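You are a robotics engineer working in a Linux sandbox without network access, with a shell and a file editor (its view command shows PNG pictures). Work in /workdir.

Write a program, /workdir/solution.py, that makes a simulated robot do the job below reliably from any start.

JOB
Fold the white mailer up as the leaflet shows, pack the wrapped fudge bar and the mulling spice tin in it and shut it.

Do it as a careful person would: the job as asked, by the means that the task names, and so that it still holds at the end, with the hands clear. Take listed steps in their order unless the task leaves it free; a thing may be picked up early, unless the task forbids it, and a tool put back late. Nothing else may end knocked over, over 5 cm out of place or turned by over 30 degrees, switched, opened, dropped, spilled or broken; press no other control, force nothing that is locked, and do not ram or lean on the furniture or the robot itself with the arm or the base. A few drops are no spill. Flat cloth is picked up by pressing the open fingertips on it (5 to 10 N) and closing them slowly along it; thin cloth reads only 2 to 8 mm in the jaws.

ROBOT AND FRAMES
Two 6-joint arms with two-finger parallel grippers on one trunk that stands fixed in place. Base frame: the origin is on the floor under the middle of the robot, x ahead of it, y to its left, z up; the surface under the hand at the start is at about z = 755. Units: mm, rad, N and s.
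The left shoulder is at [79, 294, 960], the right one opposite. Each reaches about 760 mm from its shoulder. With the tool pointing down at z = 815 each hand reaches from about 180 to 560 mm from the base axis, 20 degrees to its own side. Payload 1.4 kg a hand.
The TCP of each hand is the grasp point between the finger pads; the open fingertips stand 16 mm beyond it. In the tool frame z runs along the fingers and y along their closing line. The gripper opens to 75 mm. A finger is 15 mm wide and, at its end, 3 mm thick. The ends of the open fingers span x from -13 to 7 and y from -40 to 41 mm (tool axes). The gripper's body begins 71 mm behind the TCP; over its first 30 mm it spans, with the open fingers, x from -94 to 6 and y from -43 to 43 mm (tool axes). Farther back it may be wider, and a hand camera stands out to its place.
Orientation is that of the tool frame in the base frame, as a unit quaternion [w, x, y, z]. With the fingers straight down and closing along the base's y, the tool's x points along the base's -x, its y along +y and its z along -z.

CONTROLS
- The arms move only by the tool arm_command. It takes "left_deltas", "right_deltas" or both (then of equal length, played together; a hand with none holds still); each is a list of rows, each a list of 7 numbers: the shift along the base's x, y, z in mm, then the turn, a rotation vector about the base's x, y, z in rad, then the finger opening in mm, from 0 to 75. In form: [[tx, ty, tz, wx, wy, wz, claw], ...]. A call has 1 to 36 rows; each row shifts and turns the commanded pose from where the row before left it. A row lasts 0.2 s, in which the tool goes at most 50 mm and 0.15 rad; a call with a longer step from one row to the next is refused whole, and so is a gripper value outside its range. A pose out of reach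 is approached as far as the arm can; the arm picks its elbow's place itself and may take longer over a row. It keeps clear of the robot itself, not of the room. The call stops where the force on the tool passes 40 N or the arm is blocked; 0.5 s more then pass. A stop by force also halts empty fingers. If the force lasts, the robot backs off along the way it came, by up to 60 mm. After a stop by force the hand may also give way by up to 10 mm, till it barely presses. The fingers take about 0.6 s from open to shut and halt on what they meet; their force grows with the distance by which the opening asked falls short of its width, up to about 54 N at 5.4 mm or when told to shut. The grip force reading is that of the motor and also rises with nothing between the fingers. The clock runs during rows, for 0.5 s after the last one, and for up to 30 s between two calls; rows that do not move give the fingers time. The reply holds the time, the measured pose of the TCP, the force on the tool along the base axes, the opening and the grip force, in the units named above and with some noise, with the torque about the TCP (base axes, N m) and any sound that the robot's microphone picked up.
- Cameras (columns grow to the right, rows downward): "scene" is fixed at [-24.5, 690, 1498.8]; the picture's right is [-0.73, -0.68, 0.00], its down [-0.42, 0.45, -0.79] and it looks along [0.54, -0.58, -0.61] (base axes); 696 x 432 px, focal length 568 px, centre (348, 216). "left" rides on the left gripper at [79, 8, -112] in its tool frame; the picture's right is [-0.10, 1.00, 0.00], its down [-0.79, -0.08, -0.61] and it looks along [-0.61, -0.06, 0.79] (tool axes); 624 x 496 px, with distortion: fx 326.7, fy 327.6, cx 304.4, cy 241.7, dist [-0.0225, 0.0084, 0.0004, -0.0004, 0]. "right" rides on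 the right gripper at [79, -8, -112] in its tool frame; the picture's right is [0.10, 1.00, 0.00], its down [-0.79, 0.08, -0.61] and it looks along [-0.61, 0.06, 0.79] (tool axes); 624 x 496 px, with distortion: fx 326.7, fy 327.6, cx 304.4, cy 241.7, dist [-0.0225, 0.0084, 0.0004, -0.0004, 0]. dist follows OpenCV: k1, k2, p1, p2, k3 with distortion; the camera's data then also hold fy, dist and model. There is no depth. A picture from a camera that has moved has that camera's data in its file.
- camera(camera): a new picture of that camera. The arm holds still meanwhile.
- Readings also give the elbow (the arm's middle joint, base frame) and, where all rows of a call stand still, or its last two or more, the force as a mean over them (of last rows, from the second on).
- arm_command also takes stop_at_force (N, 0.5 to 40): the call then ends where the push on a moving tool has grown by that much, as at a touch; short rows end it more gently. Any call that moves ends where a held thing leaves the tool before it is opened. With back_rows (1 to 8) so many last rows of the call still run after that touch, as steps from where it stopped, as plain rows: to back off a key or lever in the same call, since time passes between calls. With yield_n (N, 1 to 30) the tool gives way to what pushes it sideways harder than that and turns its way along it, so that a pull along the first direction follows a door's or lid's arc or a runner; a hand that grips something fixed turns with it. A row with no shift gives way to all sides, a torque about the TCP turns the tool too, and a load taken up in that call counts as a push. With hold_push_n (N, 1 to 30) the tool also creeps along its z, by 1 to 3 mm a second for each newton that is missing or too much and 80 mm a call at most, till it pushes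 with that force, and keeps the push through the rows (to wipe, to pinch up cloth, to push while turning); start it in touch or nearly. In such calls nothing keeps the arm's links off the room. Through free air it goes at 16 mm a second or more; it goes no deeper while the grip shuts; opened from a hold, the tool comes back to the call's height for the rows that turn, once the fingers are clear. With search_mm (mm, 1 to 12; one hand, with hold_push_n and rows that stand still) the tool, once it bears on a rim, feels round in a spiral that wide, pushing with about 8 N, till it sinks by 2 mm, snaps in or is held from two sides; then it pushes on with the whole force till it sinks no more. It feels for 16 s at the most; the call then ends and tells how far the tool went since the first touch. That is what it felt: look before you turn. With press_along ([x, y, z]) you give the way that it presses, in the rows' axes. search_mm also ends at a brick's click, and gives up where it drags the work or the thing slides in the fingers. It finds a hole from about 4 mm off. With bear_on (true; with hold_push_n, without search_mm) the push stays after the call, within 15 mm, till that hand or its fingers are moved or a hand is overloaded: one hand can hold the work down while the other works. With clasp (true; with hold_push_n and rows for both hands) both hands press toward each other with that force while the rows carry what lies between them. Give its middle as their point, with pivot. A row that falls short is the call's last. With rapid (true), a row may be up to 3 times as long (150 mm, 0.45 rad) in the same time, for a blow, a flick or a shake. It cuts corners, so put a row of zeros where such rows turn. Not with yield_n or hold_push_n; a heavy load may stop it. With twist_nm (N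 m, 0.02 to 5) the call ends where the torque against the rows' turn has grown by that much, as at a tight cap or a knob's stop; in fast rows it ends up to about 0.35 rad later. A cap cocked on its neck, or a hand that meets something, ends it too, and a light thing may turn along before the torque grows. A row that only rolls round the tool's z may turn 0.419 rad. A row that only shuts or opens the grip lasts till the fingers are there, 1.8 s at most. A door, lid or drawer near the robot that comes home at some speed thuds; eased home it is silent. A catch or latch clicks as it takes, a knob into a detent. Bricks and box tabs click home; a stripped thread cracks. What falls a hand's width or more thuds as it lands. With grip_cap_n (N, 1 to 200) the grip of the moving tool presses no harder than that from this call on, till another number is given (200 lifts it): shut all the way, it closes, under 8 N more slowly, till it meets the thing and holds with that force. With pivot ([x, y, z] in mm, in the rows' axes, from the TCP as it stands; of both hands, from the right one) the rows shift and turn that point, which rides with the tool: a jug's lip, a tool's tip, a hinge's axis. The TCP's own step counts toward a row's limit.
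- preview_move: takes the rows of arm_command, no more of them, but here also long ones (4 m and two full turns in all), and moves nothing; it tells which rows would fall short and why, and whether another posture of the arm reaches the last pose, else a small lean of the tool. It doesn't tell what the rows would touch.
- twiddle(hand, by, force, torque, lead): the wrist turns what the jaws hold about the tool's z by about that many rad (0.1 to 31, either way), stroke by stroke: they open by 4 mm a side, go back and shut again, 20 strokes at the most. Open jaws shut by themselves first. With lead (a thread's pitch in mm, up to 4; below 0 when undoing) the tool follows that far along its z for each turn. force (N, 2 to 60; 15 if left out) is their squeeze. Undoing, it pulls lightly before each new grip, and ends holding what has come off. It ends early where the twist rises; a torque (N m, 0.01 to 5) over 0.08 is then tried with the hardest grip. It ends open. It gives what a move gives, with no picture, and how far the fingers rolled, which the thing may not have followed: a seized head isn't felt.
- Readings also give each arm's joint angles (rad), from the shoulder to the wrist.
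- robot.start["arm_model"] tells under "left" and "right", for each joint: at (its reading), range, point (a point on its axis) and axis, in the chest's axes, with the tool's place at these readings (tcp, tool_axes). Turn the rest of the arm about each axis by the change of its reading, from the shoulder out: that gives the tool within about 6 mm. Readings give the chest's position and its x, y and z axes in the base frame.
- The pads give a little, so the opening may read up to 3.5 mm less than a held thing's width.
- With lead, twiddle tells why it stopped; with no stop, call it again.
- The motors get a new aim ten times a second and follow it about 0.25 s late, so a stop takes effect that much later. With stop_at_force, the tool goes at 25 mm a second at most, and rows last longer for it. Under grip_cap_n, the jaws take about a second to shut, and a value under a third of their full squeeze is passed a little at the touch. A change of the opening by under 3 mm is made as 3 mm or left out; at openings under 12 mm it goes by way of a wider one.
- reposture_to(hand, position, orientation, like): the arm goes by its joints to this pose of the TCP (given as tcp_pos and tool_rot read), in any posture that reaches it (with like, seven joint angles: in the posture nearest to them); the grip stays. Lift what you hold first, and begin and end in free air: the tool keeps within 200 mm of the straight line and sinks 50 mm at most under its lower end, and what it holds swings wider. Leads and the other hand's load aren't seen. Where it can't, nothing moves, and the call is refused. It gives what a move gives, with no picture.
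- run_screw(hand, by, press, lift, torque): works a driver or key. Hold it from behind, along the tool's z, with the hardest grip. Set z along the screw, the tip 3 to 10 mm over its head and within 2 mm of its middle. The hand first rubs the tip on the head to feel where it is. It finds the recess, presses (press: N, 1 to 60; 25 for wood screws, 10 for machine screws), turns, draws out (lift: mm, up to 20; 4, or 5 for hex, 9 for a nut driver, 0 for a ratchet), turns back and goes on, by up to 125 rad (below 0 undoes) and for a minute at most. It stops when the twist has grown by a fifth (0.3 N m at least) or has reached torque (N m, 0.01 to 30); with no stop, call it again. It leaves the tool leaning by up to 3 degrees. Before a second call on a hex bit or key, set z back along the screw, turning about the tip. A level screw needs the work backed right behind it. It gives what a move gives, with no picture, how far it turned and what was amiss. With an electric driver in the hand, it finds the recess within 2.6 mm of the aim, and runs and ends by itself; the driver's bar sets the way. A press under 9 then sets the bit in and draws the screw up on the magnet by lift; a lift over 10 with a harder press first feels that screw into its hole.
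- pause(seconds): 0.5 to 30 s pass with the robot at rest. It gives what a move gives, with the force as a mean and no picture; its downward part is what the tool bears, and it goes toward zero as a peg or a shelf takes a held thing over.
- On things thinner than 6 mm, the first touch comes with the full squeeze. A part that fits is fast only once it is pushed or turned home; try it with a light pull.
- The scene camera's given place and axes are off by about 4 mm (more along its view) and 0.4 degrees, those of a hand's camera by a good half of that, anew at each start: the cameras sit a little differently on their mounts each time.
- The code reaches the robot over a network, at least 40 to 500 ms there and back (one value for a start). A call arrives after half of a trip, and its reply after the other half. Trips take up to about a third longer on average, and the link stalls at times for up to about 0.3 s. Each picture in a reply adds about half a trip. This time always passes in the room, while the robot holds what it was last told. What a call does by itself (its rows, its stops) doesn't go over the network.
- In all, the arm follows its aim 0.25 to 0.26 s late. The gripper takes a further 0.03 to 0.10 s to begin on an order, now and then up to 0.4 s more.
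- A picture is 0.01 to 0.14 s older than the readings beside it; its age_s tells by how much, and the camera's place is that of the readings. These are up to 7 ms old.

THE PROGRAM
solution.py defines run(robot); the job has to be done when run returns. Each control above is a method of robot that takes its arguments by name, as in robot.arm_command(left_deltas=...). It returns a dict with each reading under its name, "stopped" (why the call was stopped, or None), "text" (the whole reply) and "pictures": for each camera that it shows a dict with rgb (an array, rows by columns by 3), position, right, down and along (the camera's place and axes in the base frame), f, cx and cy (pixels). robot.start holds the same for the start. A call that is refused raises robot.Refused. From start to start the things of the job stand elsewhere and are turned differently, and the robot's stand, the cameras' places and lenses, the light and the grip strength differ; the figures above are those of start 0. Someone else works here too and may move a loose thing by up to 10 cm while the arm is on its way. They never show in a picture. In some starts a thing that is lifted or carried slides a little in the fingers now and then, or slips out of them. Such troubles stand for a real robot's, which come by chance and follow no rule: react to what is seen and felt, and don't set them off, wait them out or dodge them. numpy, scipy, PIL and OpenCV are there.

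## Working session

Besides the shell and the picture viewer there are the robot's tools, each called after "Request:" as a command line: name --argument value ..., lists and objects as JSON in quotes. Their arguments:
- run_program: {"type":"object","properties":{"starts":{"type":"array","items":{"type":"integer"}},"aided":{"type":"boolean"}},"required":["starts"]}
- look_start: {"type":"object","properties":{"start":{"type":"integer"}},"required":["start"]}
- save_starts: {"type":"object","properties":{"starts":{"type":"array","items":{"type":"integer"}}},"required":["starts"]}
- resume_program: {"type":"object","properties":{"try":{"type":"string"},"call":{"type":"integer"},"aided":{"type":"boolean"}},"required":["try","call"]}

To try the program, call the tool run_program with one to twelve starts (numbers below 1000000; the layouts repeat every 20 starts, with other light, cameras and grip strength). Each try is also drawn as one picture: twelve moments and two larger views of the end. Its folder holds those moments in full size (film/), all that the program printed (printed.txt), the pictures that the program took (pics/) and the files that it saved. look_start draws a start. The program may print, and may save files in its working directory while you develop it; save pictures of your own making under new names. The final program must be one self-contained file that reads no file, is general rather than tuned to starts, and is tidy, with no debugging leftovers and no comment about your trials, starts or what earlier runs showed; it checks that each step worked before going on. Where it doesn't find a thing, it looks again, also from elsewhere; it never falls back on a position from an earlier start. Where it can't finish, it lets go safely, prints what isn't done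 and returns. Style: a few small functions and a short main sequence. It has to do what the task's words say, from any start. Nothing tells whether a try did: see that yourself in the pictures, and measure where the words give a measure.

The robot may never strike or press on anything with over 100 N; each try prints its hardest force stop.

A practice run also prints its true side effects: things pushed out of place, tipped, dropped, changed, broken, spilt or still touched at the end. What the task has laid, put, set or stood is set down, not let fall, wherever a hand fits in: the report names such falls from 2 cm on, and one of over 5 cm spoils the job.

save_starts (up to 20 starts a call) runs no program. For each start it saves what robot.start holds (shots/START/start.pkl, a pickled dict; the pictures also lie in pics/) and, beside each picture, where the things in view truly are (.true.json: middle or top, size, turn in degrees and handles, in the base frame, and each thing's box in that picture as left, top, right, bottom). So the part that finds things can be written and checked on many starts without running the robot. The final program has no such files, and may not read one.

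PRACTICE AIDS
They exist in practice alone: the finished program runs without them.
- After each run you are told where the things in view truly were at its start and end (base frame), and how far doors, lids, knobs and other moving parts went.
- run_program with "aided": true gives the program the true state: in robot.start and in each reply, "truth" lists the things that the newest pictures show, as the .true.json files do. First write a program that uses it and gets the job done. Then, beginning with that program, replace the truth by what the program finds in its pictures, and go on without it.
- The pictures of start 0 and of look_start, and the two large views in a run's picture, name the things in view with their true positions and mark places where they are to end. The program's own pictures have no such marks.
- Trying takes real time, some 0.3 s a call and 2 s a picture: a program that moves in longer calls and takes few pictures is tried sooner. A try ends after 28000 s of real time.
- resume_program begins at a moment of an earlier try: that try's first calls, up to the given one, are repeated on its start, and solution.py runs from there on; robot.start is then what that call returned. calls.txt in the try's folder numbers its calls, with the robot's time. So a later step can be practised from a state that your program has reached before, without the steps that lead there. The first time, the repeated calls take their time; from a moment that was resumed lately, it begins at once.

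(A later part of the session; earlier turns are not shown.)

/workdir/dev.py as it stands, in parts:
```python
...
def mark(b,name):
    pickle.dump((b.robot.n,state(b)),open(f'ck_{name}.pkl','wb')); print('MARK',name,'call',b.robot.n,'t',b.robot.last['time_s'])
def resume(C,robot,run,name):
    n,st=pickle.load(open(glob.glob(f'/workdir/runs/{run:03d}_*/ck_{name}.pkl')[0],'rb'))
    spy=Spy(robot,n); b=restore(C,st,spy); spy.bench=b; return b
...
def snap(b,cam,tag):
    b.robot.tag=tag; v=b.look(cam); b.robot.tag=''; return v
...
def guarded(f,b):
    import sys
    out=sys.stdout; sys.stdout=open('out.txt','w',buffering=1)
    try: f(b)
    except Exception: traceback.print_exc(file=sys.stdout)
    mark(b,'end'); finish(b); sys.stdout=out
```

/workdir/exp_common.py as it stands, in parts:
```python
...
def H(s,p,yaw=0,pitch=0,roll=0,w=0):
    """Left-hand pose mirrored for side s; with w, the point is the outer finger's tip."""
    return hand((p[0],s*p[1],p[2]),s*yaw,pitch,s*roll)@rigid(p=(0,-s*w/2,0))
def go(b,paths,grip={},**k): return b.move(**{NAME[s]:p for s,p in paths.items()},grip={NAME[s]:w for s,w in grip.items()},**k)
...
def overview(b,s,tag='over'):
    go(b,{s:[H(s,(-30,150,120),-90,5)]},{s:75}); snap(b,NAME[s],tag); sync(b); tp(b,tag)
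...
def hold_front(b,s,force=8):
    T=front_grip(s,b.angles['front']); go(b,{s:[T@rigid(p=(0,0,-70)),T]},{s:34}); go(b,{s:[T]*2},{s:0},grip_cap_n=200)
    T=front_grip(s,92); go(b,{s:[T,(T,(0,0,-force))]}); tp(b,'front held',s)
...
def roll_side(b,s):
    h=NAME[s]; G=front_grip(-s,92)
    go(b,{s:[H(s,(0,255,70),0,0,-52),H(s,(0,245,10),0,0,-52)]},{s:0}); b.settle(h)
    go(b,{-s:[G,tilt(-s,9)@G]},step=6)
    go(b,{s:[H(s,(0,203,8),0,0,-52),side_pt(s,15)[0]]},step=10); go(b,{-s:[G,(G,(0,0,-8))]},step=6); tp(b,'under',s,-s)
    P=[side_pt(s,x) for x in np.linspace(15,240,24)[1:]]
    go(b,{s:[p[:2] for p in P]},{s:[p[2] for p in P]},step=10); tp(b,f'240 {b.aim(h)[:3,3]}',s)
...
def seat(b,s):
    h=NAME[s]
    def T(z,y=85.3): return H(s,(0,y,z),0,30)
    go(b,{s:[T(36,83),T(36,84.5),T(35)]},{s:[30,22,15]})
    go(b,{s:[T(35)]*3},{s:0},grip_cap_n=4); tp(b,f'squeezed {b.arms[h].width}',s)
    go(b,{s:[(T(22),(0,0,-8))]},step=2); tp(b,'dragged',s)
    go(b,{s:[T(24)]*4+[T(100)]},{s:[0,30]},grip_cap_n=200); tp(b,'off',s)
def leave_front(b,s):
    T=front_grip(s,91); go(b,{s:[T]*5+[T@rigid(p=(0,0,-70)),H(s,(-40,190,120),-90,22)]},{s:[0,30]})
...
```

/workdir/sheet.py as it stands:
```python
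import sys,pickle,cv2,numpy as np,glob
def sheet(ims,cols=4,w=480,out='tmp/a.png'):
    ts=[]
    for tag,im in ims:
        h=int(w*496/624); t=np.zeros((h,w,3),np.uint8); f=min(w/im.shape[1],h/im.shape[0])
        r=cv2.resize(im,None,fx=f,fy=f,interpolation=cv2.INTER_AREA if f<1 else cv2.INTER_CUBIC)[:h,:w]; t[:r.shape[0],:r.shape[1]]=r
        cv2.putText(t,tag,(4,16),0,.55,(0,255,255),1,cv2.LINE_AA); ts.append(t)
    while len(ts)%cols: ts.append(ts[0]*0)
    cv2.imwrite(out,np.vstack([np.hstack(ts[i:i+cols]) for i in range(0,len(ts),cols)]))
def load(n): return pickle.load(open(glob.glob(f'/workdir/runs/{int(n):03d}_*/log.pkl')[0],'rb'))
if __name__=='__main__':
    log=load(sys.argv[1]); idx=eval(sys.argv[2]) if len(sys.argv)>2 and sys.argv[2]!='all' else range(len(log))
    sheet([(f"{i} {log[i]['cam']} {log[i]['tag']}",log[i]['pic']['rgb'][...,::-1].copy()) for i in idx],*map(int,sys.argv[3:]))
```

```bash
cd /workdir; cat dev.py; cat exp_common.py; cat solution.py; cat last.sh
```

```text
"""Development helpers (not part of the final program)."""
import pickle, os, glob, copy, traceback
import numpy as np
np.set_printoptions(precision=1,suppress=True,linewidth=200)
SHORT={'front wall':'front','back wall':'back','tuck flap':'flap','lid':'lid'}
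for s in('left','right'):
    SHORT.update({f'{s} front ear':f'{s} front ear',f'{s} back ear':f'{s} back ear',f'{s} lid wing':f'{s} wing',f'{s} outer wall':f'{s} outer',f'{s} wall top':f'{s} top',f'{s} inner wall':f'{s} inner'})
def things(t): return t['things'] if isinstance(t,dict) else (t or [])
def angles_of(t):
    T={SHORT[x['name'][13:]]:x for x in things(t) if x['name'][13:] in SHORT}; A={k:x['now'] for k,x in T.items()}
    for end,e in(('front',-1),('back',1)):
        for k,x in T.items():
            if end+' ear' in k and end not in A: v=np.array(x['axis'])*(1 if 'left' in k else -1)*e; A[end]=float(np.degrees(np.arctan2(v[2],e*np.sign(v[0])*np.hypot(*v[:2]))))
    return A
def ab(n): return ''.join(w[0] for w in n.split()).upper() if ' ' in n else n
def brief(t):
    m=[x for x in things(t) if x['name']=='white mailer']
    return (f"M{m[0]['centre'][0]:.0f},{m[0]['centre'][1]:.0f},{m[0]['centre'][2]-756:.0f} y{m[0]['yaw']+90:.0f} t{m[0]['tilt']} " if m else '')+' '.join(f'{ab(k)}={v:.0f}' for k,v in sorted(angles_of(t).items()) if abs(v)>.5)
class Spy:
    """Wraps the robot: counts calls, keeps pictures and truth."""
    def __init__(s,robot,n=0): s._r=robot; s.start=robot.start; s.Refused=robot.Refused; s.n=n; s.log=[]; s.last=robot.start; s.tag=''; s.truth=robot.start.get('truth'); s.bench=None
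    def __getattr__(s,name):
        def f(**kw):
            r=getattr(s._r,name)(**kw); s.n+=1
            if r.get('truth'): s.truth=r['truth']
            if name=='camera':
                b=s.bench
                s.log.append(dict(tag=f'{s.n} {s.tag}',cam=kw['camera'],pic=r['pictures'][kw['camera']],truth=r.get('truth'),state=None if b is None else state(b)))
            else:
                s.last=r
                if r.get('stopped'): print('  STOP',s.n,r['stopped'])
                for l in r['text'].split('\n'):
                    if name!='preview_move' and any(w in l.lower() for w in('sound','click','short','thud','reach')): print('  TEXT',s.n,l[:40],l[-130:] if len(l)>40 else '')
            return r
        return f
def state(b): return copy.deepcopy({k:(v if k!='arms' else {h:a.__dict__ for h,a in v.items()}) for k,v in b.__dict__.items() if k!='robot'})
def restore(C,st,robot=None):
    b=C.Bench.__new__(C.Bench); b.__dict__.update(copy.deepcopy(st)); b.robot=robot; arms={}
    for h,d in b.arms.items():
        a=C.Arm.__new__(C.Arm); a.__dict__.update(d); arms[h]=a
        a.__dict__.setdefault('unsure',False)
        if a.push.ndim==1: a.push=np.array([a.push,np.zeros(3)])
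    b.arms=arms; return b
def mark(b,name):
    pickle.dump((b.robot.n,state(b)),open(f'ck_{name}.pkl','wb')); print('MARK',name,'call',b.robot.n,'t',b.robot.last['time_s'])
def resume(C,robot,run,name):
    n,st=pickle.load(open(glob.glob(f'/workdir/runs/{run:03d}_*/ck_{name}.pkl')[0],'rb'))
    spy=Spy(robot,n); b=restore(C,st,spy); spy.bench=b; return b
def fresh(C,robot):
    spy=Spy(robot); b=C.Bench(spy); spy.bench=b; return b
def finish(b): pickle.dump(b.robot.log,open('log.pkl','wb'))
def snap(b,cam,tag):
    b.robot.tag=tag; v=b.look(cam); b.robot.tag=''; return v
def say(b,tag,*sides):
    print(b.robot.n,tag,*[f"{h[0]} tip{b.tip(h)[:3,3]} aim{b.aim(h)[:3,3]} F{b.arms[h].force} w{b.arms[h].width:.0f}" for h in sides],'|',brief(b.robot.truth))
def guarded(f,b):
    import sys
    out=sys.stdout; sys.stdout=open('out.txt','w',buffering=1)
    try: f(b)
    except Exception: traceback.print_exc(file=sys.stdout)
    mark(b,'end'); finish(b); sys.stdout=out
import sys; sys.path.insert(0,'/workdir')
import core as C
from core import *
from dev import *
def calib(b):
    t=[x for x in things(b.robot.start['truth']) if x['name']=='white mailer'][0]
    b.mailer=rigid(p=(*t['centre'][:2],TABLE)); S=[]
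    home={h:b.aim(h) for h in SIDES}
    for h,s in SIDES.items():
        a=b.arms[h]
        for k,T in enumerate([hand((-50,s*20,95),-s*10),hand((0,s*110,70),-s*80,15),hand((40,s*60,50),-s*20,10,-s*25),hand((-20,s*130,60),-s*40,30)]):
            b.move(**{h:[T]}); e=(b.tip(h)-T)[:3,3]; b.settle(h); print('err',e,(b.tip(h)-T)[:3,3],b.robot.n)
            v=snap(b,h,'cal')
            if k==0:
                v.hidden,hid=v.hidden*0,v.hidden
                x,*q=fit_mount(v,a); print('mount',x,q); a.mount=rigid(p=x)@MOUNT[h]; v.hidden=hid
            cam,_,n,sd=fit_mailer(v,inv(b.mailer)@v.pose,{},[15,15,15,4,4,4],reaches=(40,30,20,12,6,3,2)); S.append((h,v,cam)); print(h,k,n,sd)
        b.move(**{h:[hand((-20,s*250,130),-s*30)]})
    print(calibrate(b,S)); print(b.mailer[:3,3],np.degrees(turn_of(b.mailer[:3,:3])),[np.degrees(a.offsets) for a in b.arms.values()])
    for a in b.arms.values(): a.aim=a.true(a.wanted)@rigid(p=TIP)
def seen_tip(b,h,tag='',free={}):
    v=snap(b,h,tag); cam,ang,n,sd=fit_mailer(v,inv(b.mailer)@v.pose,b.angles,[4,4,3,1,1,1],free)
    return cam@inv(b.arms[h].mount)@rigid(p=TIP),n,sd
NAME={1:'left',-1:'right'}
def H(s,p,yaw=0,pitch=0,roll=0,w=0):
    """Left-hand pose mirrored for side s; with w, the point is the outer finger's tip."""
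    return hand((p[0],s*p[1],p[2]),s*yaw,pitch,s*roll)@rigid(p=(0,-s*w/2,0))
def go(b,paths,grip={},**k): return b.move(**{NAME[s]:p for s,p in paths.items()},grip={NAME[s]:w for s,w in grip.items()},**k)
def tp(b,tag,*ss):
    print(b.robot.n,tag,*[f"{NAME[s][0]}{b.tip(NAME[s])[:3,3]} F{b.arms[NAME[s]].felt()}/{np.linalg.norm(b.arms[NAME[s]].force):.0f}" for s in ss],'|',brief(b.robot.truth))
def true_mailer(b):
    t={x['name']:x for x in things(b.robot.truth)}; m=t['white mailer']
    return rigid(rz(m['yaw']+90),(*m['centre'][:2],TABLE))
def sync(b):
    if not hasattr(b,'gauge'): b.gauge=b.mailer@inv(true_mailer(b))
    b.mailer=b.gauge@true_mailer(b); b.angles.update(angles_of(b.robot.truth))
def hold(b,s,T,force=15,both={}):
    h=NAME[s]
    go(b,{s:[rigid(p=(0,0,30))@T,rigid(p=(0,0,7))@T],**both},{s:0}); go(b,{s:[T,(T,(0,0,-force))]},step=5)
def unhold(b,s,up=60):
    T=b.aim(NAME[s]); go(b,{s:[T,rigid(p=(0,0,up))@T]})
def peel(b,s,hinge,out,radius,R,top=50,push=7,name=None,w=40):
    h=NAME[s]; hinge,out=vec(*hinge,1),vec(*out,0); off=rigid(p=(0,w/2*np.sign(-R[:3,1]@out),0))
    def L(a,gap=0,dz=0): t=np.radians(a); return rigid(R[:3,:3],hinge+out*(radius*np.cos(t)+gap)+(0,0,radius*np.sin(t)+dz))@off
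    def P(a): return (L(a),-out*push*np.interp(a,[0,20,50],[1,1,.3]))
    for k in range(4):
        go(b,{s:[L(0,9,25),L(0,7,8)]},{s:w}); b.settle(h)
        go(b,{s:[L(0,5),(L(0,4),(0,0,-2)),(L(0),-out*push+(0,0,-3))]},step=4); log=[]
        def lead(): d=(b.tip(h)-b.aim(h))[:3,3]; log.append(f"{d} {brief(b.robot.truth).split('t0')[-1]}"); return -d@out
        lead()
        for lo,hi in((2,20),(20,35),(35,top)):
            go(b,{s:[P(a) for a in np.linspace(lo,hi,4)]},step=3)
            if lead()>16: break
        else:
            go(b,{s:[L(top-5),L(top-20,12)]},step=10); lead(); print('peel ok',*log,sep=' | '); return True
        go(b,{s:[L(hi,0,15)]}); print('peel slip',*log,sep=' | ')
def drag(b,goal,spots={1:(0,120),-1:(0,-120)},force=5):
    """goal: new mailer pose in the base frame"""
    Ts={s:hand((*p,3),-s*30,0) for s,p in spots.items()}
    go(b,{s:[rigid(p=(0,0,50))@T,rigid(p=(0,0,7))@T] for s,T in Ts.items()},{s:0 for s in Ts})
    D=inv(b.mailer)@goal; F=vec(0,0,-force); G=F+.45*force*unit(D[:3,3])
    go(b,{s:[T,(T,F),(T,G),(D@T,G),(D@T,F/2)] for s,T in Ts.items()},step=12); tp(b,'dragged',*Ts)
    go(b,{s:[D@T,rigid(p=(0,0,70))@D@T] for s,T in Ts.items()})
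def pinch_peel(b,s,hinge,out,radius,yaw,pitch=0,top=38,press=16,split=False):
    h=NAME[s]; out=vec(*out,0); axis=np.cross(out,(0,0,1)); R0=hand((0,0,0),yaw,pitch)[:3,:3]
    W=min(75,radius+16); A=vec(*hinge,3)+out*(radius+4.5-W); w=radius+6
    def P(phi,w,dz=0,F=0,lever=1):
        R=turn(axis*np.radians(phi)); return rigid(R@R0,A+R@out*w/2+(0,0,dz)),(0,0,-F),-R@out*w/2*lever
    go(b,{s:[P(-3,W,30),P(-3,W,8)]},{s:W},grip_cap_n=200); b.settle(h)
    go(b,{s:[P(-3,W),P(-3,W,0,3,0)]},step=4)
    A=A+out*(W-4.5-w)/2
    go(b,{s:[P(-3,w,0,3,0)]*2},{s:w}); tp(b,f'closed {b.arms[h].width} {b.robot.last[h+"_finger_force"]}',s)
    go(b,{s:[P(-3,w,0,press,.6)]*3+[P(-3,w-1,0,press,.6)]*3},{s:[w]*3+[w-3.2]*3}); tp(b,f'pressed {b.arms[h].width} {b.robot.last[h+"_finger_force"]}',s)
    legs=[(4,3.2),(11,3.2),(18,6.4),(25,6.4),(32,9.6),(top,9.6)]
    for part in([[l] for l in legs] if split else [legs]):
        go(b,{s:[P(a,w-1-d/2,0,press) for a,d in part]},{s:[w-d for a,d in part]}); tp(b,f'{part[-1]} w{b.arms[h].width} {b.robot.last[h+"_finger_force"]}',s)
    snap(b,h,'top')
    go(b,{s:[P(top*.8,w-6,0,5),P(top*.6,W,0,1),P(top*.5,W,8)]},{s:W}); T=b.aim(h)
    go(b,{s:[rigid(p=out*4+(0,0,40))@T]}); tp(b,'off',s); sync(b)
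def hold_side(b,s,force=24,y=178):
    T=H(s,(0,y,3),-90,35)
    go(b,{s:[rigid(p=(0,0,50))@T,rigid(p=(0,0,7))@T]},{s:75}); go(b,{s:[T,(T,(0,0,-force))]},step=5)
def torque(a,rest=0,k=6): return k*np.clip(a-rest,0,.3*a+12)
def behind(a,rest=0,rad=0,y=None,r=None,R=-52):
    r=r or np.interp(a,[10,55,85],[112,105,95]); y=y or np.interp(a,[10,70],[82,72])
    t=np.radians(a); T=H(1,(54+r*np.cos(t)+2*np.sin(t),y,r*np.sin(t)-2*np.cos(t)+4),0,0,R)
    f=(torque(a,rest)+30*np.cos(t))/r; rad=rad*f
    return T,vec(-f*np.sin(t)-rad*np.cos(t),-1.5*max(0,1-a/80),f*np.cos(t)-rad*np.sin(t))
def lift_lid(b):
    s=1; R=-52
    hold(b,-1,H(-1,(-10,30,3),-80,35),15)
    go(b,{s:[H(s,(170,160,30),0,0,R),H(s,(170,142,9),0,0,R)]},{s:0}); b.settle('left')
    go(b,{s:[H(s,(170,130,5),0,0,R),(H(s,(168,84,5),0,0,R),(0,-s*2,0))]},step=6); tp(b,'in',s)
    go(b,{s:[behind(a) for a in range(5,91,7)]},step=8); tp(b,'up',s)
    go(b,{s:[behind(a,46,y=78) for a in(75,65,55,45)]+[behind(33,46,y=100)[0],behind(30,46,y=175)[0]]},step=12); tp(b,'down',s)
    unhold(b,-1)
def front_arc(b,top=145,rest=18,y=65):
    s=1; w=30
    def F(a,gap=0,dz=0,rest=rest):
        t=np.radians(a); r=62 if a<=90 else 49
        p=vec(-54-r*np.cos(t)-1.5*np.sin(t)-gap,y,1.5+r*np.sin(t)-1.5*np.cos(t)-13*(a<=90)+dz); p[2]=max(p[2],3)
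        f=vec(min(5,torque(a,rest)/62/np.sin(t)),0,0) if a<=90 else torque(a,rest)/r*vec(np.sin(t),0,np.cos(t))
        return H(s,p,-90,25,0,-w),f
    go(b,{s:[F(rest,10,40)[0],F(rest,9)[0]]},{s:w}); b.settle('left')
    last=rest
    for a in(40,60,90,110,130,top):
        go(b,{s:[F(x) for x in np.linspace(last,a,4)]},step=6); last=a; tp(b,f'front {a}',s)
        if a in(90,top): snap(b,'left',f'{a}')
    go(b,{s:[F(a,rest=88) for a in(130,115,100,90,80)]+[F(80,15)[0],F(80,15,50)[0]]},step=10); tp(b,'front off',s)
def on(name,point,angles):
    T=panel_poses(angles)[name]; return apply(T,point),T[:3,2],T[:3,0]
def back_pt(a,rest=0,y=70,gain=1):
    r=np.interp(a,[30,90],[88,80]); M=torque(a,rest)*gain
    p,n,u=on('lid',(54+r,y,-2.5),{'back':a,'lid':M*(r-61)/r/5.4})
    return H(1,p,0,0,-52),M/r*(n-u*np.interp(a,[70,95],[.35,0]))
def bear(b,s):
    h=NAME[s]; go(b,{s:[(b.aim(h),b.mailer[:3,:3].T@b.arms[h].felt())]})
def drag2(b,goal,force=5,y=170):
    Ts={s:H(s,(-15,y,3),-90,22) for s in(1,-1)}
    go(b,{s:[rigid(p=(0,0,50))@T,rigid(p=(0,0,7))@T] for s,T in Ts.items()},{s:0 for s in Ts})
    D=inv(b.mailer)@goal; F=vec(0,0,-force); G=F+.45*force*unit(D[:3,3])
    go(b,{s:[T,(T,F),(T,G),(D@T,G),(D@T,F/2)] for s,T in Ts.items()},step=12); tp(b,'dragged',*Ts)
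    go(b,{s:[D@T,rigid(p=(0,0,70))@D@T] for s,T in Ts.items()}); sync(b)
def wait(b,t):
    while t>0: b.robot.pause(seconds=min(30,t)); t-=30
def front_pt(a,rest=0,y=-55,gap=0,dz=0):
    f=np.interp(a,[80,100],[0,1]); M=.75*torque(a,rest)
    e=on('front',(-116,y,0),{'front':a})[0]+(-4-gap+3,0,-12+dz); e[2]=max(e[2],3)
    p,n,u=on('front',(-104,y,-2),{'front':a})
    Fe=vec(min(5,M/62/np.sin(np.radians(a))),0,0)
    return H(1,e*(1-f)+p*f,-90,25,0)if 0 else rigid(ry(-np.interp(a,[20,100],[25,10]))@H(1,(0,0,0),-90,28)[:3,:3],e*(1-f)+p*f),Fe*(1-f)+f*n*M/50
def fix(b,s,tag='fix',free={}):
    """dev: correct the arm's shift so that its model agrees with the picture"""
    h=NAME[s]; S,n,sd=seen_tip(b,h,tag,free); d=(S-b.tip(h))[:3,3]; a=b.arms[h]
    print(b.robot.n,'fix',d,np.degrees(turn_of(S[:3,:3]@b.tip(h)[:3,:3].T)),n,sd[:3]); d=b.mailer[:3,:3]@d
    a.shift=a.shift+d; a.aim=rigid(p=d)@a.aim
def pp(b,s,hinge,out,radius,yaw=0,pitch=10,top=38,press=20,back=7,look=True):
    h=NAME[s]; w=radius+back; W=min(75,w+9); out=vec(*out,0); axis=np.cross(out,(0,0,1)); R0=hand((0,0,0),yaw,pitch)[:3,:3]
    def P(phi,w,dz=0,F=0,lever=1,more=0):
        R=turn(axis*np.radians(phi)); return rigid(R@R0,vec(*hinge,3+dz)-(back+more)*out+R@out*w/2),(0,0,-F),-R@out*w/2*lever
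    def log(t): tp(b,f'{t} w{b.arms[h].width} {b.robot.last[h+"_finger_force"]}',s)
    go(b,{s:[P(-4,W,35)]},{s:W},grip_cap_n=200)
    if look: fix(b,s)
    go(b,{s:[P(-4,W,8)]}); b.settle(h)
    go(b,{s:[P(-4,W),P(-4,W,0,4,0)]},step=4); log('down')
    go(b,{s:[P(-4,w,0,4,0)]*2},{s:w-1}); log('closed')
    go(b,{s:[P(-4,w,0,press,.4)]}); go(b,{s:[P(-4,w-1,0,press,.4)]*4},{s:w-10},grip_cap_n=12); log('pressed')
    for part in((4,12,20),(29,top)): go(b,{s:[P(a,w-1-a/10,0,press) for a in part]}); log(part[-1])
    wait(b,4)
    go(b,{s:[P(top*.8,w-6,0,5),P(top*.6,W,0,1),P(top*.5,W,8)]},{s:W},grip_cap_n=200); T=b.aim(h)
    go(b,{s:[rigid(p=out*4+(0,0,40))@T]}); tp(b,'off',s); sync(b)
def side_front(a,rest=0,y=None):
    M=.75*torque(a,rest); r=50
    p,n,u=on('front',(-54-r,y or np.interp(a,[10,70],[82,76]),-2.5),{'front':a}); p[2]=max(p[2],5)
    return H(1,p+(np.interp(a,[20,90],[0,-9]),0,0),0,0,-52),M/r*n+(0,-1*max(0,1-a/80),0)
def hold_wide(b,s,x,y,force=22):
    T=H(s,(x,y,3),-90,38); go(b,{s:[rigid(p=(0,0,50))@T,rigid(p=(0,0,7))@T]},{s:75}); go(b,{s:[T,(T,(0,0,-force))]},step=5)
def park(b,*ss): go(b,{s:[H(s,(-30,190,90),-90,22)] for s in ss})
def ear_pt(b,s,end,a,rest=0,gap=0,dz=0,gain=1):
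    e={'front':-1,'back':1}[end]; name=f'{NAME[s]} {end} ear'; d=42
    p,n,u=on(name,(e*(54+32),s*(85.3+d),-2.5-gap),{**b.angles,name:a})
    pitch,roll=(np.interp(a,[-10,70,155],t) for t in {'front':((42,55,52),(14,14,0)),'back':((53,55,30),(-14,29,33))}[end])
    return rigid(H(s,(0,0,0),-90,pitch,roll)[:3,:3],p+(0,0,dz)),n*gain*min(65,25+(a-rest))*(a>rest)/d
def overview(b,s,tag='over'):
    go(b,{s:[H(s,(-30,150,120),-90,5)]},{s:75}); snap(b,NAME[s],tag); sync(b); tp(b,tag)
def fold_ear(b,s,end,top=158):
    name=f'{NAME[s]} {end} ear'; r=b.angles.get(name,0)
    T=ear_pt(b,s,end,r,r,gap=12)[0]
    go(b,{s:[H(s,(-20,215,85),-90,40),rigid(p=(0,s*45,10))@T,T]},{s:0})
    go(b,{s:[ear_pt(b,s,end,a,r) for a in np.linspace(r,90,8)]},step=8); tp(b,'ear 90',s)
    go(b,{s:[ear_pt(b,s,end,a,r) for a in np.linspace(100,top,5)]},step=8); wait(b,6); tp(b,f'ear top {ear_pt(b,s,end,top)[0][:3,3]}',s)
    go(b,{s:[ear_pt(b,s,end,a,99,gain=.5) for a in(140,120,100,80)]+[rigid(p=(0,s*60,30))@ear_pt(b,s,end,75)[0]]},step=12); tp(b,'ear off',s)
def ear2(b,s,end,a,rest=0,gap=0,dz=0,gain=1,A=None):
    """pose, force, opening"""
    e={'front':-1,'back':1}[end]; name=f'{NAME[s]} {end} ear'; d=np.interp(a,[0,60],[43,39])
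    p,n,u=on(name,(e*(54+17),s*(85.3+d),-gap),{**(A or b.angles),name:a})
    w=np.interp(a,[0,60,90,120,160],[70,50,35,35,50]) if e>0 else 0
    pitch=np.interp(a,[0,90,160],[51,49,45])
    roll=np.interp(a,[90,150],[5,12])*e
    T=rigid(H(s,(0,0,0),-90,pitch,roll)[:3,:3],p+(0,0,dz)+(np.interp(a,[0,60,110,160],[2.5,0,0,-2.5])*e,s*np.interp(a,[0,60,120,160],[0,5,5,1]),0))@rigid(p=(0,-s*e*w/2,0))
    return T,n*gain*np.clip(1.6*(a-rest),0,30+.3*a)/d,w
def base_pose(s,y=5): return H(s,(1,y,3),-90,35)
def hold_base(b,s,force=20,w=45,y=22):
    T=base_pose(s,y); go(b,{s:[rigid(p=(0,s*60,80))@T,rigid(p=(0,0,8))@T]},{s:w}); go(b,{s:[T,(T,(0,0,-force))]},step=5)
def wing_pose(b,s,a,A=None,pitch=40,d=26,r=178):
    name=f'{NAME[s]} wing'; P=panel_poses({**(A or b.angles),name:a})[name]
    return P@rigid(ry(90),(r,s*(77.3+d),1.5))@H(s,(0,0,0),-90,pitch)

def fold_ear2(b,s,end,top=160):
    name=f'{NAME[s]} {end} ear'; r=b.angles.get(name,0)
    def run(angles,rest,**k):
        P=[ear2(b,s,end,a,rest,**k) for a in angles]; go(b,{s:[p[:2] for p in P]},{s:[p[2] for p in P]},step=8)
    T,_,w=ear2(b,s,end,r,r,gap=9)
    go(b,{s:[rigid(p=(0,s*50,35))@T,rigid(p=(0,s*35,5))@T,T]},{s:w}); b.settle(NAME[s]); tp(b,'at',s)
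    run(np.linspace(r,45,5),r); tp(b,f'45 {b.aim(NAME[s])[:3,3]}',s)
    run(np.linspace(55,95,4),r); tp(b,f'95 {b.aim(NAME[s])[:3,3]}',s)
    run(np.linspace(105,top,5),r); wait(b,8); tp(b,f'top {b.aim(NAME[s])[:3,3]}',s); snap(b,NAME[s],'top')
    run((145,125,105,85),95); T=b.aim(NAME[s]); go(b,{s:[rigid(p=(0,s*70,25))@T]}); tp(b,'off',s)
def flatten_wing(b,s):
    r=b.angles[f'{NAME[s]} wing']; T=wing_pose(b,s,r)
    go(b,{s:[T@rigid(p=(0,0,-60)),T]},{s:40}); go(b,{s:[T]*2},{s:0},grip_cap_n=20)
    go(b,{s:[wing_pose(b,s,a) for a in np.linspace(r,-14,4)]}); wait(b,3); tp(b,'twisted',s)
    T=wing_pose(b,s,0); go(b,{s:[T,T,T,T@rigid(p=(0,0,-60))]},{s:[0,40]},grip_cap_n=200); tp(b,'flat',s)
def ear2(b,s,end,a,rest=0,gap=0,A=None):
    e={'front':-1,'back':1}[end]; name=f"{NAME[s]} {end} ear"; d=np.interp(a,[0,40],[38,34])
    p,n,u=on(name,(e*(54+26),s*(85.3+d),-gap),{**(A or b.angles),name:a})
    w=np.interp(a,[0,60],[42,15]); roll=np.interp(a,[10,60],[24,18]) if e>0 else -5
    off=np.interp(a,[0,60,110,160],[9 if e>0 else 5,0,0,-2.5])*e,s*np.interp(a,[0,60,120,160],[0,5,5,1]),0
    T=rigid(H(s,(0,0,0),-90,43,roll)[:3,:3],p+off)@rigid(p=(0,-s*e*w/2,0))
    return T,n*np.clip(1.4*(a-rest),0,25+.25*a)/d,w
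def base_pose(s,y=22): return H(s,(0,y,3),-90,35)
def hold_base(b,s,force=20,w=75):
    T=base_pose(s); go(b,{s:[b.aim(NAME[s])]*3+[rigid(p=(0,s*40,90))@T,rigid(p=(0,0,8))@T]},{s:20})
    go(b,{s:[rigid(p=(0,0,8))@T]*3+[T,(T,(0,0,-force))]},{s:w},step=5)
def leave_base(b,s):
    T=base_pose(s); go(b,{s:[T]+[rigid(p=(0,0,6))@T]*4+[rigid(p=(0,s*40,90))@T,H(s,(-30,190,120),-90,22)]},{s:[b.arms[NAME[s]].grip,20]})
def nudge_back(b,s):
    def P(a,gap=0): return wing_pose(b,s,0,{**b.angles,'back':a,'lid':0},43,-8,180)@rigid(p=(0,-s*(22+gap*-1),0))
    r=b.angles['back']; T=P(r,14)
    go(b,{s:[T@rigid(p=(0,0,-90)),T]},{s:44}); go(b,{s:[P(r),(P(101),(-1,0,0))]},step=10); wait(b,3); tp(b,'nudged',s)
    T=P(86,14); go(b,{s:[T,T@rigid(p=(0,0,-90))]},step=15); tp(b,'left it',s)
def front_grip(s,a,y=45): return panel_poses({'front':a})['front']@rigid(ry(-90),(-54-38,s*y,1.5))@H(s,(0,0,0),-90,35)
def hold_front(b,s,force=8):
    T=front_grip(s,b.angles['front']); go(b,{s:[T@rigid(p=(0,0,-70)),T]},{s:34}); go(b,{s:[T]*2},{s:0},grip_cap_n=200)
    T=front_grip(s,92); go(b,{s:[T,(T,(0,0,-force))]}); tp(b,'front held',s)
def tilt(s,a): return rigid(p=(0,s*88,0))@rigid(rx(-s*a))@rigid(p=(0,-s*88,0))
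def side_pt(s,u,x=0):
    """u: total turn of the inner wall, 0..270"""
    outer=min(90,u*np.interp(u,[0,120],[.8,.75])); rest=u-outer
    A={f'{NAME[s]} outer':outer,f'{NAME[s]} top':rest/2,f'{NAME[s]} inner':rest/2}
    r=np.interp(u,[0,60,120,180,270],[48,48,45,42,40])
    p,n,_=on(f'{NAME[s]} inner',(x,s*(155.6+r),-np.interp(u,[0,180,240],[2.5,2,0])),A); p[2]=max(p[2],6)
    w=float(np.interp(u,[140,175,200,235,270],[0,58,58,44,12]))
    T=H(s,(0,0,0),0,np.interp(u,[10,70],[0,30]),np.interp(u,[20,100,180],[-52,-38,0]))
    return rigid(T[:3,:3],p)@rigid(p=(0,s*w/2,0)),n*np.interp(u,[0,30,120,200,270],[0,.8,1.5,2.5,0]),w,A
def roll_side(b,s):
    h=NAME[s]; G=front_grip(-s,92)
    go(b,{s:[H(s,(0,255,70),0,0,-52),H(s,(0,245,10),0,0,-52)]},{s:0}); b.settle(h)
    go(b,{-s:[G,tilt(-s,9)@G]},step=6)
    go(b,{s:[H(s,(0,203,8),0,0,-52),side_pt(s,15)[0]]},step=10); go(b,{-s:[G,(G,(0,0,-8))]},step=6); tp(b,'under',s,-s)
    P=[side_pt(s,x) for x in np.linspace(15,240,24)[1:]]
    go(b,{s:[p[:2] for p in P]},{s:[p[2] for p in P]},step=10); tp(b,f'240 {b.aim(h)[:3,3]}',s)
def ear2(b,s,end,a,rest=0,gap=0,A=None):
    e={'front':-1,'back':1}[end]; name=f'{NAME[s]} {end} ear'; d=np.interp(a,[0,45],[43,34])
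    p,n,u=on(name,(e*(54+26),s*(85.3+d),-gap),{**(A or b.angles),name:a})
    roll=np.interp(a,[10,60],[24,18]) if e>0 else -5
    off=np.interp(a,[0,60,110,160],[14 if e>0 else 8,2,0,-2.5])*e,s*np.interp(a,[0,60,120,160],[0,5,5,1]),0
    return rigid(H(s,(0,0,0),-90,np.interp(a,[0,60],[46,43]),roll)[:3,:3],p+off),n*np.clip(1.4*(a-rest),0,25+.25*a)/d,0
def flatten_wing(b,s):
    r=b.angles[f'{NAME[s]} wing']; T=wing_pose(b,s,r,r=172)
    go(b,{s:[T@rigid(p=(0,0,-60)),T]},{s:40}); go(b,{s:[T]*2},{s:0},grip_cap_n=20)
    A={**b.angles,'back':88,'lid':0}
    go(b,{s:[wing_pose(b,s,-14,A,r=172)]},step=8); wait(b,3); tp(b,f'twisted {b.aim(NAME[s])[:3,3]}',s)
    T=wing_pose(b,s,0,A,r=172); go(b,{s:[T,T,T,T@rigid(p=(0,0,-60))]},{s:[0,40]},grip_cap_n=200); tp(b,'flat',s)
def ear_grip(s,back,ear):
    P=panel_poses({'back':back,f'{NAME[s]} back ear':ear})[f'{NAME[s]} back ear']; Z=panel_poses({'back':90,f'{NAME[s]} back ear':90})[f'{NAME[s]} back ear']
    return P@inv(Z)@H(s,(22,85.3,36),0,37)
def nudge_back(b,s):
    r,e=b.angles['back'],b.angles[f'{NAME[s]} back ear']; T=ear_grip(s,r,e)
    go(b,{s:[T@rigid(p=(0,0,-70)),T]},{s:34}); go(b,{s:[T]*2},{s:0},grip_cap_n=20); tp(b,'ear gripped',s)
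    T=ear_grip(s,94,90); go(b,{s:[ear_grip(s,(r+94)/2,90),(T,(0,0,-2))]},step=6); tp(b,f'nudged {T[:3,3]}',s)
    go(b,{s:[T]*4+[T@rigid(p=(0,0,-70))]},{s:34},grip_cap_n=200); tp(b,'left it',s)
def seat(b,s):
    h=NAME[s]
    def T(z,y=85.3): return H(s,(0,y,z),0,30)
    go(b,{s:[T(36,83),T(36,84.5),T(35)]},{s:[30,22,15]})
    go(b,{s:[T(35)]*3},{s:0},grip_cap_n=4); tp(b,f'squeezed {b.arms[h].width}',s)
    go(b,{s:[(T(22),(0,0,-8))]},step=2); tp(b,'dragged',s)
    go(b,{s:[T(24)]*4+[T(100)]},{s:[0,30]},grip_cap_n=200); tp(b,'off',s)
def leave_front(b,s):
    T=front_grip(s,91); go(b,{s:[T]*5+[T@rigid(p=(0,0,-70)),H(s,(-40,190,120),-90,22)]},{s:[0,30]})
def flap_pose(s,a,lid=0,pitch=68):
    return panel_poses({'back':90,'lid':lid,'flap':a})['flap']@rigid(ry(90),(252,s*52,1.5))@H(s,(0,0,0),-90,pitch)
def wing_pt(s,a,rest=0,gap=0):
    name=f'{NAME[s]} wing'; lid=np.interp(a-rest,[0,25,50,90],[0,8,10,0]); A={'back':89,'lid':lid,name:a}
    p,n,u=on(name,(115+52,s*(77.3+39),-gap-np.interp(a,[40,90],[4,0])),A)
    w=np.interp(a,[35,65],[0,1])*(58+np.interp(a,[120,150],[8,0])-p[0])
    return rigid(H(s,(0,0,0),-90,70,np.interp(a,[20,70],[-8,0]))[:3,:3],p)@rigid(p=(0,s*w/2,0)),n*np.interp(a-rest,[0,30,110,140],[0,2,2.5,0]),w,A
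def ridge(lid,flap,rf=36,rl=36,s=1,pitch=30):
    A={'back':89,'lid':lid,'flap':flap}; f=on('flap',(220+rf,0,0),A)[0]; l=on('lid',(220-rl,0,0),A)[0]; d=l-f
    return H(s,(f+l)/2,-90,pitch,np.degrees(np.arctan2(d[2],d[0]))),np.linalg.norm(d),A
import sys; sys.path.insert(0,'/workdir')
from exp_common import *
def main(b):
    s=1; h='left'
    roll_side(b,1); mark(b,'u240')
    def T(z,y=85.3,roll=0,x=0): return H(s,(x,y,z),0,30,roll)
    def log(t): tp(b,f'{t} w{b.arms[h].width} {b.robot.last[h+"_finger_force"]}',s)
    go(b,{s:[T(36,83),T(36,84.5),T(34)]},{s:[30,22,16]}); log('16')
    go(b,{s:[T(30),T(26)]},{s:12},step=2); log('12')
    go(b,{s:[T(26)]*3},{s:0},grip_cap_n=3); log('cap3')
    go(b,{s:[(T(20),(0,0,-6))]},step=2); log('down6')
    go(b,{s:[T(26)]*3},{s:0},grip_cap_n=10); log('cap10')
    go(b,{s:[(T(20),(0,0,-18))]},step=2); log('down18'); snap(b,h,'down')
    go(b,{s:[b.aim(h)]}); go(b,{s:[b.aim(h)]*3},{s:0},grip_cap_n=50); log('cap50')
    go(b,{s:[b.aim(h)]*3},{s:14},grip_cap_n=200); log('14')
    go(b,{s:[b.aim(h)]*3},{s:24}); log('24'); snap(b,h,'open')
def run(robot): guarded(main,resume(C,robot,43,'gripped'))
#!/bin/bash
d=$(ls -d /workdir/runs/* | tail -1); echo $d; date +%T; cut -c1-${W:-230} $d/out.txt
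n=$(basename $d | cut -c1-3); [ -f $d/log.pkl ] && python3 /workdir/sheet.py $((10#$n)) "${1:-all}" ${2:-4} ${3:-400}
```

```bash
cd /workdir; cat plan.py; cat tmp/t.py; cat sheet.py; cat chk.py; ls runs | tail -5; ls runs/045_start1 runs/045_start1/film; ls start0 start0/pics
```

```text
"""Offline clearance and reach checks (development only)."""
import sys; sys.path.insert(0,'/workdir')
import pickle, numpy as np, core as C
from core import *
from scipy.spatial import ConvexHull
np.set_printoptions(precision=1,suppress=True,linewidth=200)
def cyl(x,r,z0,z1): return np.array([(x+r*np.cos(a),r*np.sin(a),z) for a in np.arange(12)*np.pi/6 for z in(z0,z1)])
def box(c,s,R=np.eye(3)): return np.array([(x,y,z) for x in(-1,1) for y in(-1,1) for z in(-1,1)])*np.array(s)/2@R.T+c
def parts(side,T,w):
    tool=T@rigid(p=-TIP); d={}
    for s in(1,-1):
        d[f'tip{s:+d}']=FINGER_PARTS[0]*(1,s,1)+(0,s*w/2,0); d[f'fin{s:+d}']=FINGER_PARTS[1]*(1,s,1)+(0,s*w/2,0)
    d['body']=box((-44,0,-86),(100,86,30)); d['motor']=cyl(-44,36,-100,-200)
    d['cam']=apply(MOUNT[side],box((8,0,-10),(46,46,28))); d['bracket']=box((30,0,-125),(90,30,20))
    return {k:apply(tool,v) for k,v in d.items()}
def fill(outline,sp=4):
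    o=np.array(outline,float); g=np.stack(np.meshgrid(*[np.arange(a,b,sp) for a,b in zip(o.min(0),o.max(0))]),-1).reshape(-1,2)
    e=along_lines(np.vstack([o,o[:1]]),2)[0]; P=np.vstack([g[inside(outline,g)],e,o]); return np.c_[P,np.full(len(P),1.5)]
CLOUD={n:fill(p[3]) for n,p in PANELS.items()}
def dist(hull,P):
    eq=ConvexHull(hull).equations; return (P@eq[:,:3].T+eq[:,3]).max(1).min()
def surf(h):
    H=ConvexHull(h); w=np.array([(a,b,6-a-b) for a in range(7) for b in range(7-a)])/6
    return np.einsum('kj,sjd->skd',w,h[H.simplices]).reshape(-1,3)
def clear(side,T,w,angles,other=None,lim=12,mx=370):
    pp=panel_poses(angles); out=[]; ps=parts(side,T,w)
    for n in PANELS:
        P=apply(pp[n],CLOUD[n])
        if P[:,2].max()<4: continue
        d,k=min((dist(h,P)-1.5,k) for k,h in ps.items())
        if d<lim: out.append(f'{k}/{n}:{d:.0f}')
    z,k=min((h[:,2].min(),k) for k,h in ps.items() if k[:3]!='tip')
    if z<lim: out.append(f'{k}/table:{z:.0f}')
    plat=box((160-mx-200,0,80),(400,890,46)); d,k=min((dist(plat,surf(h)),k) for k,h in ps.items())
    if d<40: out.append(f'{k}/robot:{d:.0f}')
    if other is not None:
        po=parts(*other); d,k,j=min((dist(h,surf(g)),k,j) for k,h in ps.items() for j,g in po.items())
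        if d<60: out.append(f'{k}/other {j}:{d:.0f}')
    return ' '.join(out)
START=pickle.load(open('/workdir/shots/1/start.pkl','rb')); ARMS={s:Arm(s,START) for s in SIDES}
def ik(side,Ts,at=(370,0)):
    a=ARMS[side]; q=np.array([-a.sign*.6,.4,1.6,1.,1.57,-a.sign*.3]); out=[]; cur=a.chain(q)[0]
    for T in Ts:
        g=rigid(p=(*at,TABLE))@T@rigid(p=-TIP); lim=a.limits; miss=0
        try:
            for f in(.25,.5,.75,1): q=a.solve(blend(cur,g,f),q)
            cur=g
        except Stuck: miss=99
        m=np.minimum(q-lim[:,0],lim[:,1]-q)
        out.append(f"q{np.degrees(q).round().astype(int)}"+(f' LIMIT J{m.argmin()+1} {np.degrees(m.min()):.0f}' if m.min()<.12 else '')+(f' MISS {miss:.0f}' if miss>1 else ''))
    return out
import sys; sys.path.insert(0,'/workdir')
from exp_common import *
from plan import *
A={'front':90,'back':89,**{f'{h} {e}':90 for h in SIDES for e in('front ear','back ear','outer','top','inner')}}
O=('right',front_grip(-1,91),3)
for mx in(385,350):
  print(mx)
  for a in(0,30,60,90,115):
    T=flap_pose(1,a); print('flap',a,T[:3,3],clear('left',T,3,{**A,'flap':a},O,mx=mx),'|',clear(*O,{**A,'flap':a}),ik('left',[flap_pose(1,x) for x in np.linspace(0,a,4)],(mx,0))[-1])
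  for a in(0,30,60,90,120,158):
    T,f,w,S=wing_pt(1,a); print('wing',a,T[:3,3],round(w),clear('left',T,w,{**A,**S,'flap':67},O,mx=mx),ik('left',[T],(mx,0)))
  for l,f in((0,67),(25,67),(50,67),(55,90),(56,112),(66,106)):
    T,w,S=ridge(l,f); print('ridge',l,f,T[:3,3],T[:3,2],round(w),clear('left',T,w,{**A,**S,'left wing':92,'right wing':92},mx=mx),ik('left',[T],(mx,0)))
import sys,pickle,cv2,numpy as np,glob
def sheet(ims,cols=4,w=480,out='tmp/a.png'):
    ts=[]
    for tag,im in ims:
        h=int(w*496/624); t=np.zeros((h,w,3),np.uint8); f=min(w/im.shape[1],h/im.shape[0])
        r=cv2.resize(im,None,fx=f,fy=f,interpolation=cv2.INTER_AREA if f<1 else cv2.INTER_CUBIC)[:h,:w]; t[:r.shape[0],:r.shape[1]]=r
        cv2.putText(t,tag,(4,16),0,.55,(0,255,255),1,cv2.LINE_AA); ts.append(t)
    while len(ts)%cols: ts.append(ts[0]*0)
    cv2.imwrite(out,np.vstack([np.hstack(ts[i:i+cols]) for i in range(0,len(ts),cols)]))
def load(n): return pickle.load(open(glob.glob(f'/workdir/runs/{int(n):03d}_*/log.pkl')[0],'rb'))
if __name__=='__main__':
    log=load(sys.argv[1]); idx=eval(sys.argv[2]) if len(sys.argv)>2 and sys.argv[2]!='all' else range(len(log))
    sheet([(f"{i} {log[i]['cam']} {log[i]['tag']}",log[i]['pic']['rgb'][...,::-1].copy()) for i in idx],*map(int,sys.argv[3:]))
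"""chk.py run idx: camera-based tip pose against the modelled one."""
import sys; sys.path.insert(0,'/workdir')
from exp_common import *
from sheet import load, sheet
class R:
    def __init__(s,p): s.p=p
    def camera(s,camera): return {'pictures':{camera:s.p}}
def draw(v,cam,ang):
    im=v.rgb[...,::-1].copy(); idx,flat=seen_edges(cam[:3,3],ang)
    for u in v.project(edge_points(idx,flat,ang),cam): cv2.circle(im,tuple(int(x) for x in u),1,(0,0,255),-1)
    return im
if __name__=='__main__':
    log=load(sys.argv[1]); ims=[]
    for i in eval(sys.argv[2]):
        e=log[i]; b=restore(C,e['state'],R(e['pic'])); h=e['cam']; v=b.look(h); ang={**b.angles,**angles_of(e['truth'])}
        cam,a2,n,sd=fit_mailer(v,inv(b.mailer)@v.pose,ang,[8,8,6,2,2,2],{k:5 for k,x in ang.items() if abs(x)>3})
        S=cam@inv(b.arms[h].mount)@rigid(p=TIP); M=b.tip(h)
        print(i,e['tag'],'model',M[:3,3],'seen-model',(S-M)[:3,3],np.degrees(turn_of(S[:3,:3]@M[:3,:3].T)),n,sd,{k:round(a2[k]-ang[k],1) for k in ang if a2[k]!=ang[k]},brief(e['truth']))
        ims.append((e['tag'],draw(v,cam,a2)))
    sheet(ims,min(3,len(ims)),520)
041_start1
042_start1
043_start1
044_start1
045_start1
runs/045_start1:
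calls.txt
ck_end.pkl
ck_u240.pkl
film
film.png
log.pkl
out.txt
pics
printed.txt
solution.py

runs/045_start1/film:
00_405s.png
01_405s.png
02_405s.png
03_427s.png
04_427s.png
05_427s.png
06_427s.png
07_427s.png
08_427s.png
09_441s.png
10_441s.png
11_441s.png
start0:
pics

start0/pics:
000_left.json
000_left.png
000_right.json
000_right.png
000_scene.json
000_scene.png
```

View /workdir/start0/pics/000_scene.png

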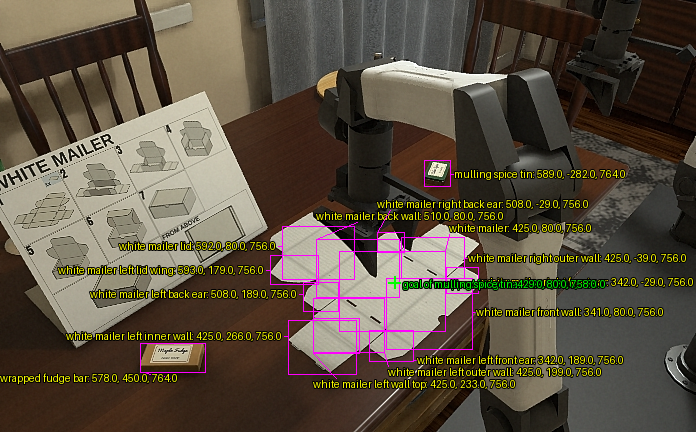

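```bash
cd /workdir; cat > solution.py <<'EOF'
import sys; sys.path.insert(0,'/workdir')
from exp_common import *
def main(b):
    go(b,{1:[H(1,(0,85,110),0,30),H(1,(-30,190,120),-90,22)]})
    leave_front(b,-1)
    overview(b,1)
    go(b,{1:[H(1,(-54,130,120),-90,35)]})
    hold_front(b,1)
    go(b,{-1:[H(-1,(0,255,110),0,0,-52)]})
    roll_side(b,-1); mark(b,'u240')
    seat(b,-1)
    go(b,{-1:[H(-1,(-30,190,120),-90,22)]})
    leave_front(b,1)
    overview(b,-1); snap(b,'scene','done')
def run(robot): guarded(main,resume(C,robot,45,'end'))
EOF
```

```text
(no output)
```

Request:
resume_program --try "045_start1" --call 205 --aided true

```text
start 1: the program ran to its end; ended at 498 s after 26 calls; force stops 0; side effects: none; picture: runs/046_start1/film.png
truly, at the start (base frame, mm): white mailer middle [325.0, 80.0, 756.0], turned -90.0 degrees; wrapped fudge bar middle [493.0, 380.0, 764.0], turned 13.0 degrees; white mailer inside top [329.0, 80.0, 758.0], turned -90.0 degrees; mulling spice tin middle [490.0, -304.0, 764.0], turned -168.0 degrees; white mailer left inner wall middle [325.0, 266.0, 756.0], turned to 0.0 degrees (shut 90.0, open 0.0); white mailer left wall top middle [325.0, 233.0, 756.0], turned to 0.0 degrees (shut 90.0, open 0.0); white mailer right inner wall middle [325.0, -106.0, 756.0], turned to 0.0 degrees (shut 90.0, open 0.0); white mailer left front ear middle [242.0, 189.0, 756.0], turned to -0.0 degrees (shut 90.0, open 0.0); white mailer left outer wall middle [325.0, 199.0, 756.0], turned to -0.0 degrees (shut 90.0, open 0.0); white mailer right wall top middle [325.0, -73.0, 756.0], turned to 0.0 degrees (shut 90.0, open 0.0); white mailer left back ear middle [408.0, 189.0, 756.0], turned to 0.0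 degrees (shut 90.0, open 0.0); white mailer right outer wall middle [325.0, -39.0, 756.0], turned to -0.0 degrees (shut 90.0, open 0.0)
truly, at the end (base frame, mm): white mailer middle [387.0, 4.0, 756.0], turned -86.0 degrees; wrapped fudge bar middle [493.0, 380.0, 764.0], turned 13.0 degrees; white mailer inside top [391.0, 4.0, 758.0], turned -86.0 degrees; mulling spice tin middle [490.0, -304.0, 764.0], turned -168.0 degrees; white mailer right inner wall middle [394.0, -98.0, 828.0], turned to 39.4 degrees (shut 90.0, open 0.0); white mailer right wall top middle [396.0, -122.0, 807.0], turned to 52.8 degrees (shut 90.0, open 0.0); white mailer right lid wing middle [451.0, -91.0, 870.0], turned to 0.1 degrees (shut 90.0, open 0.0); white mailer right outer wall middle [394.0, -104.0, 780.0], turned to 50.0 degrees (shut 90.0, open 0.0); white mailer right front ear middle [363.0, -83.0, 785.0], turned to 89.3 degrees (shut 90.0, open 0.0); white mailer left wall top middle [381.0, 89.0, 818.0], turned to 80.7 degrees (shut 90.0, open 0.0); white mailer left lid wing middle [437.0, 107.0, 870.0], turned to 0.0 degrees (shut 90.0, open 0.0); white mailer right back ear middle [424.0, -79.0, 786.0], turned to 89.7 degrees (shut 90.0, open 0.0); white mailer left front ear middle [351.0, 87.0, 785.0], turned to 89.5 degrees (shut 90.0, open 0.0); white mailer left outer wall middle [380.0, 92.0, 787.0], turned to 89.6 degrees (shut 90.0, open 0.0); white mailer left inner wall middle [381.0, 85.0, 789.0], turned to 98.6 degrees (shut 90.0, open 0.0); white mailer left back ear middle [411.0, 91.0, 786.0], turned to 89.5 degrees (shut 90.0, open 0.0)
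truly, parts that move: white mailer left inner wall turns from 90 (shut) to 0 (open) degrees: 0 at the start, -0.1 to 110.3 on the way, 98.6 at the end; white mailer left wall top turns from 90 (shut) to 0 (open) degrees: 0 at the start, 0 to 81.6 on the way, 80.7 at the end; white mailer right inner wall turns from 90 (shut) to 0 (open) degrees: 0 at the start, 0 to 68.2 on the way, 39.4 at the end; white mailer left front ear turns from 90 (shut) to 0 (open) degrees: -0 at the start, -0 to 97.4 on the way, 89.5 at the end; white mailer left outer wall turns from 90 (shut) to 0 (open) degrees: -0 at the start, -0 to 90.4 on the way, 89.6 at the end; white mailer right wall top turns from 90 (shut) to 0 (open) degrees: 0 at the start, -0.3 to 94.1 on the way, 52.8 at the end; white mailer left back ear turns from 90 (shut) to 0 (open) degrees: 0 at the start, 0 to 91.9 on the way, 89.5 at the end; white mailer right outer wall turns from 90 (shut) to 0 (open) degrees: -0 at the start, -0 to 89.2 on the way, 50 at the end
```

```bash
cd /workdir; ./last.sh all 3 500
```

```text
/workdir/runs/046_start1
22:11:57
209 over | M385,4,0 y4 t0 back=88 front=91 LBE=90 LFE=90 LI=98 LO=90 LT=81 RBE=94 RFE=97 RO=1
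213 front held l[-52.5  43.8  41. ] F[-0.3 -0.2 -8.4]/9 | M386,4,1 y4 t0 back=88 front=91 LBE=90 LFE=90 LI=98 LO=90 LT=81 lid=-1 RFE=97
221 under r[   0.1 -203.8   24. ] F[-0.5  0.4 -0.2]/2 l[-52.4  43.9  41.2] F[-0.  -0.2 -8.7]/10 | M387,4,1 y4 t0 back=88 front=91 LBE=90 LFE=90 LI=99 LO=90 LT=81 lid=-1 RFE=97 RI=5 RO=10 RT=6
222 240 [  0.  -80.4  29.7] r[  3.  -76.1  34.5] F[-0.3 -1.8 -1.6]/3 | M387,4,0 y4 t0 back=88 front=91 LFE=90 LI=99 LO=90 LT=81 RBE=92 RFE=94 RI=51 RO=88 RT=86
MARK u240 call 222 t 479.6
224 squeezed 17.8 r[  2.5 -82.4  35.2] F[-1.2 -1.2  1.7]/2 | M386,4,0 y4 t0 back=88 front=91 LBE=90 LFE=90 LI=99 LO=90 LT=81 RBE=90 RFE=90 RI=68 RO=89 RT=94
225 dragged r[  2.4 -82.   29. ] F[  1.1  -0.4 -11.1]/12 | M386,4,0 y4 t0 back=88 front=91 LBE=90 LFE=90 LI=99 LO=90 LT=81 RBE=90 RFE=90 RI=68 RO=89 RT=94
226 off r[  2.1 -85.8 102.7] F[-0.8 -0.6 -0.2]/1 | M387,4,1 y4 t0 back=89 front=91 LBE=90 LFE=90 LI=99 LO=90 LT=81 RBE=90 RFE=89 RI=39 RO=50 RT=53
230 over | M387,4,0 y4 t0 back=88 front=91 LBE=90 LFE=90 LI=99 LO=90 LT=81 lid=-1 RBE=90 RFE=89 RI=39 RO=50 RT=53
MARK end call 231 t 496.9
```

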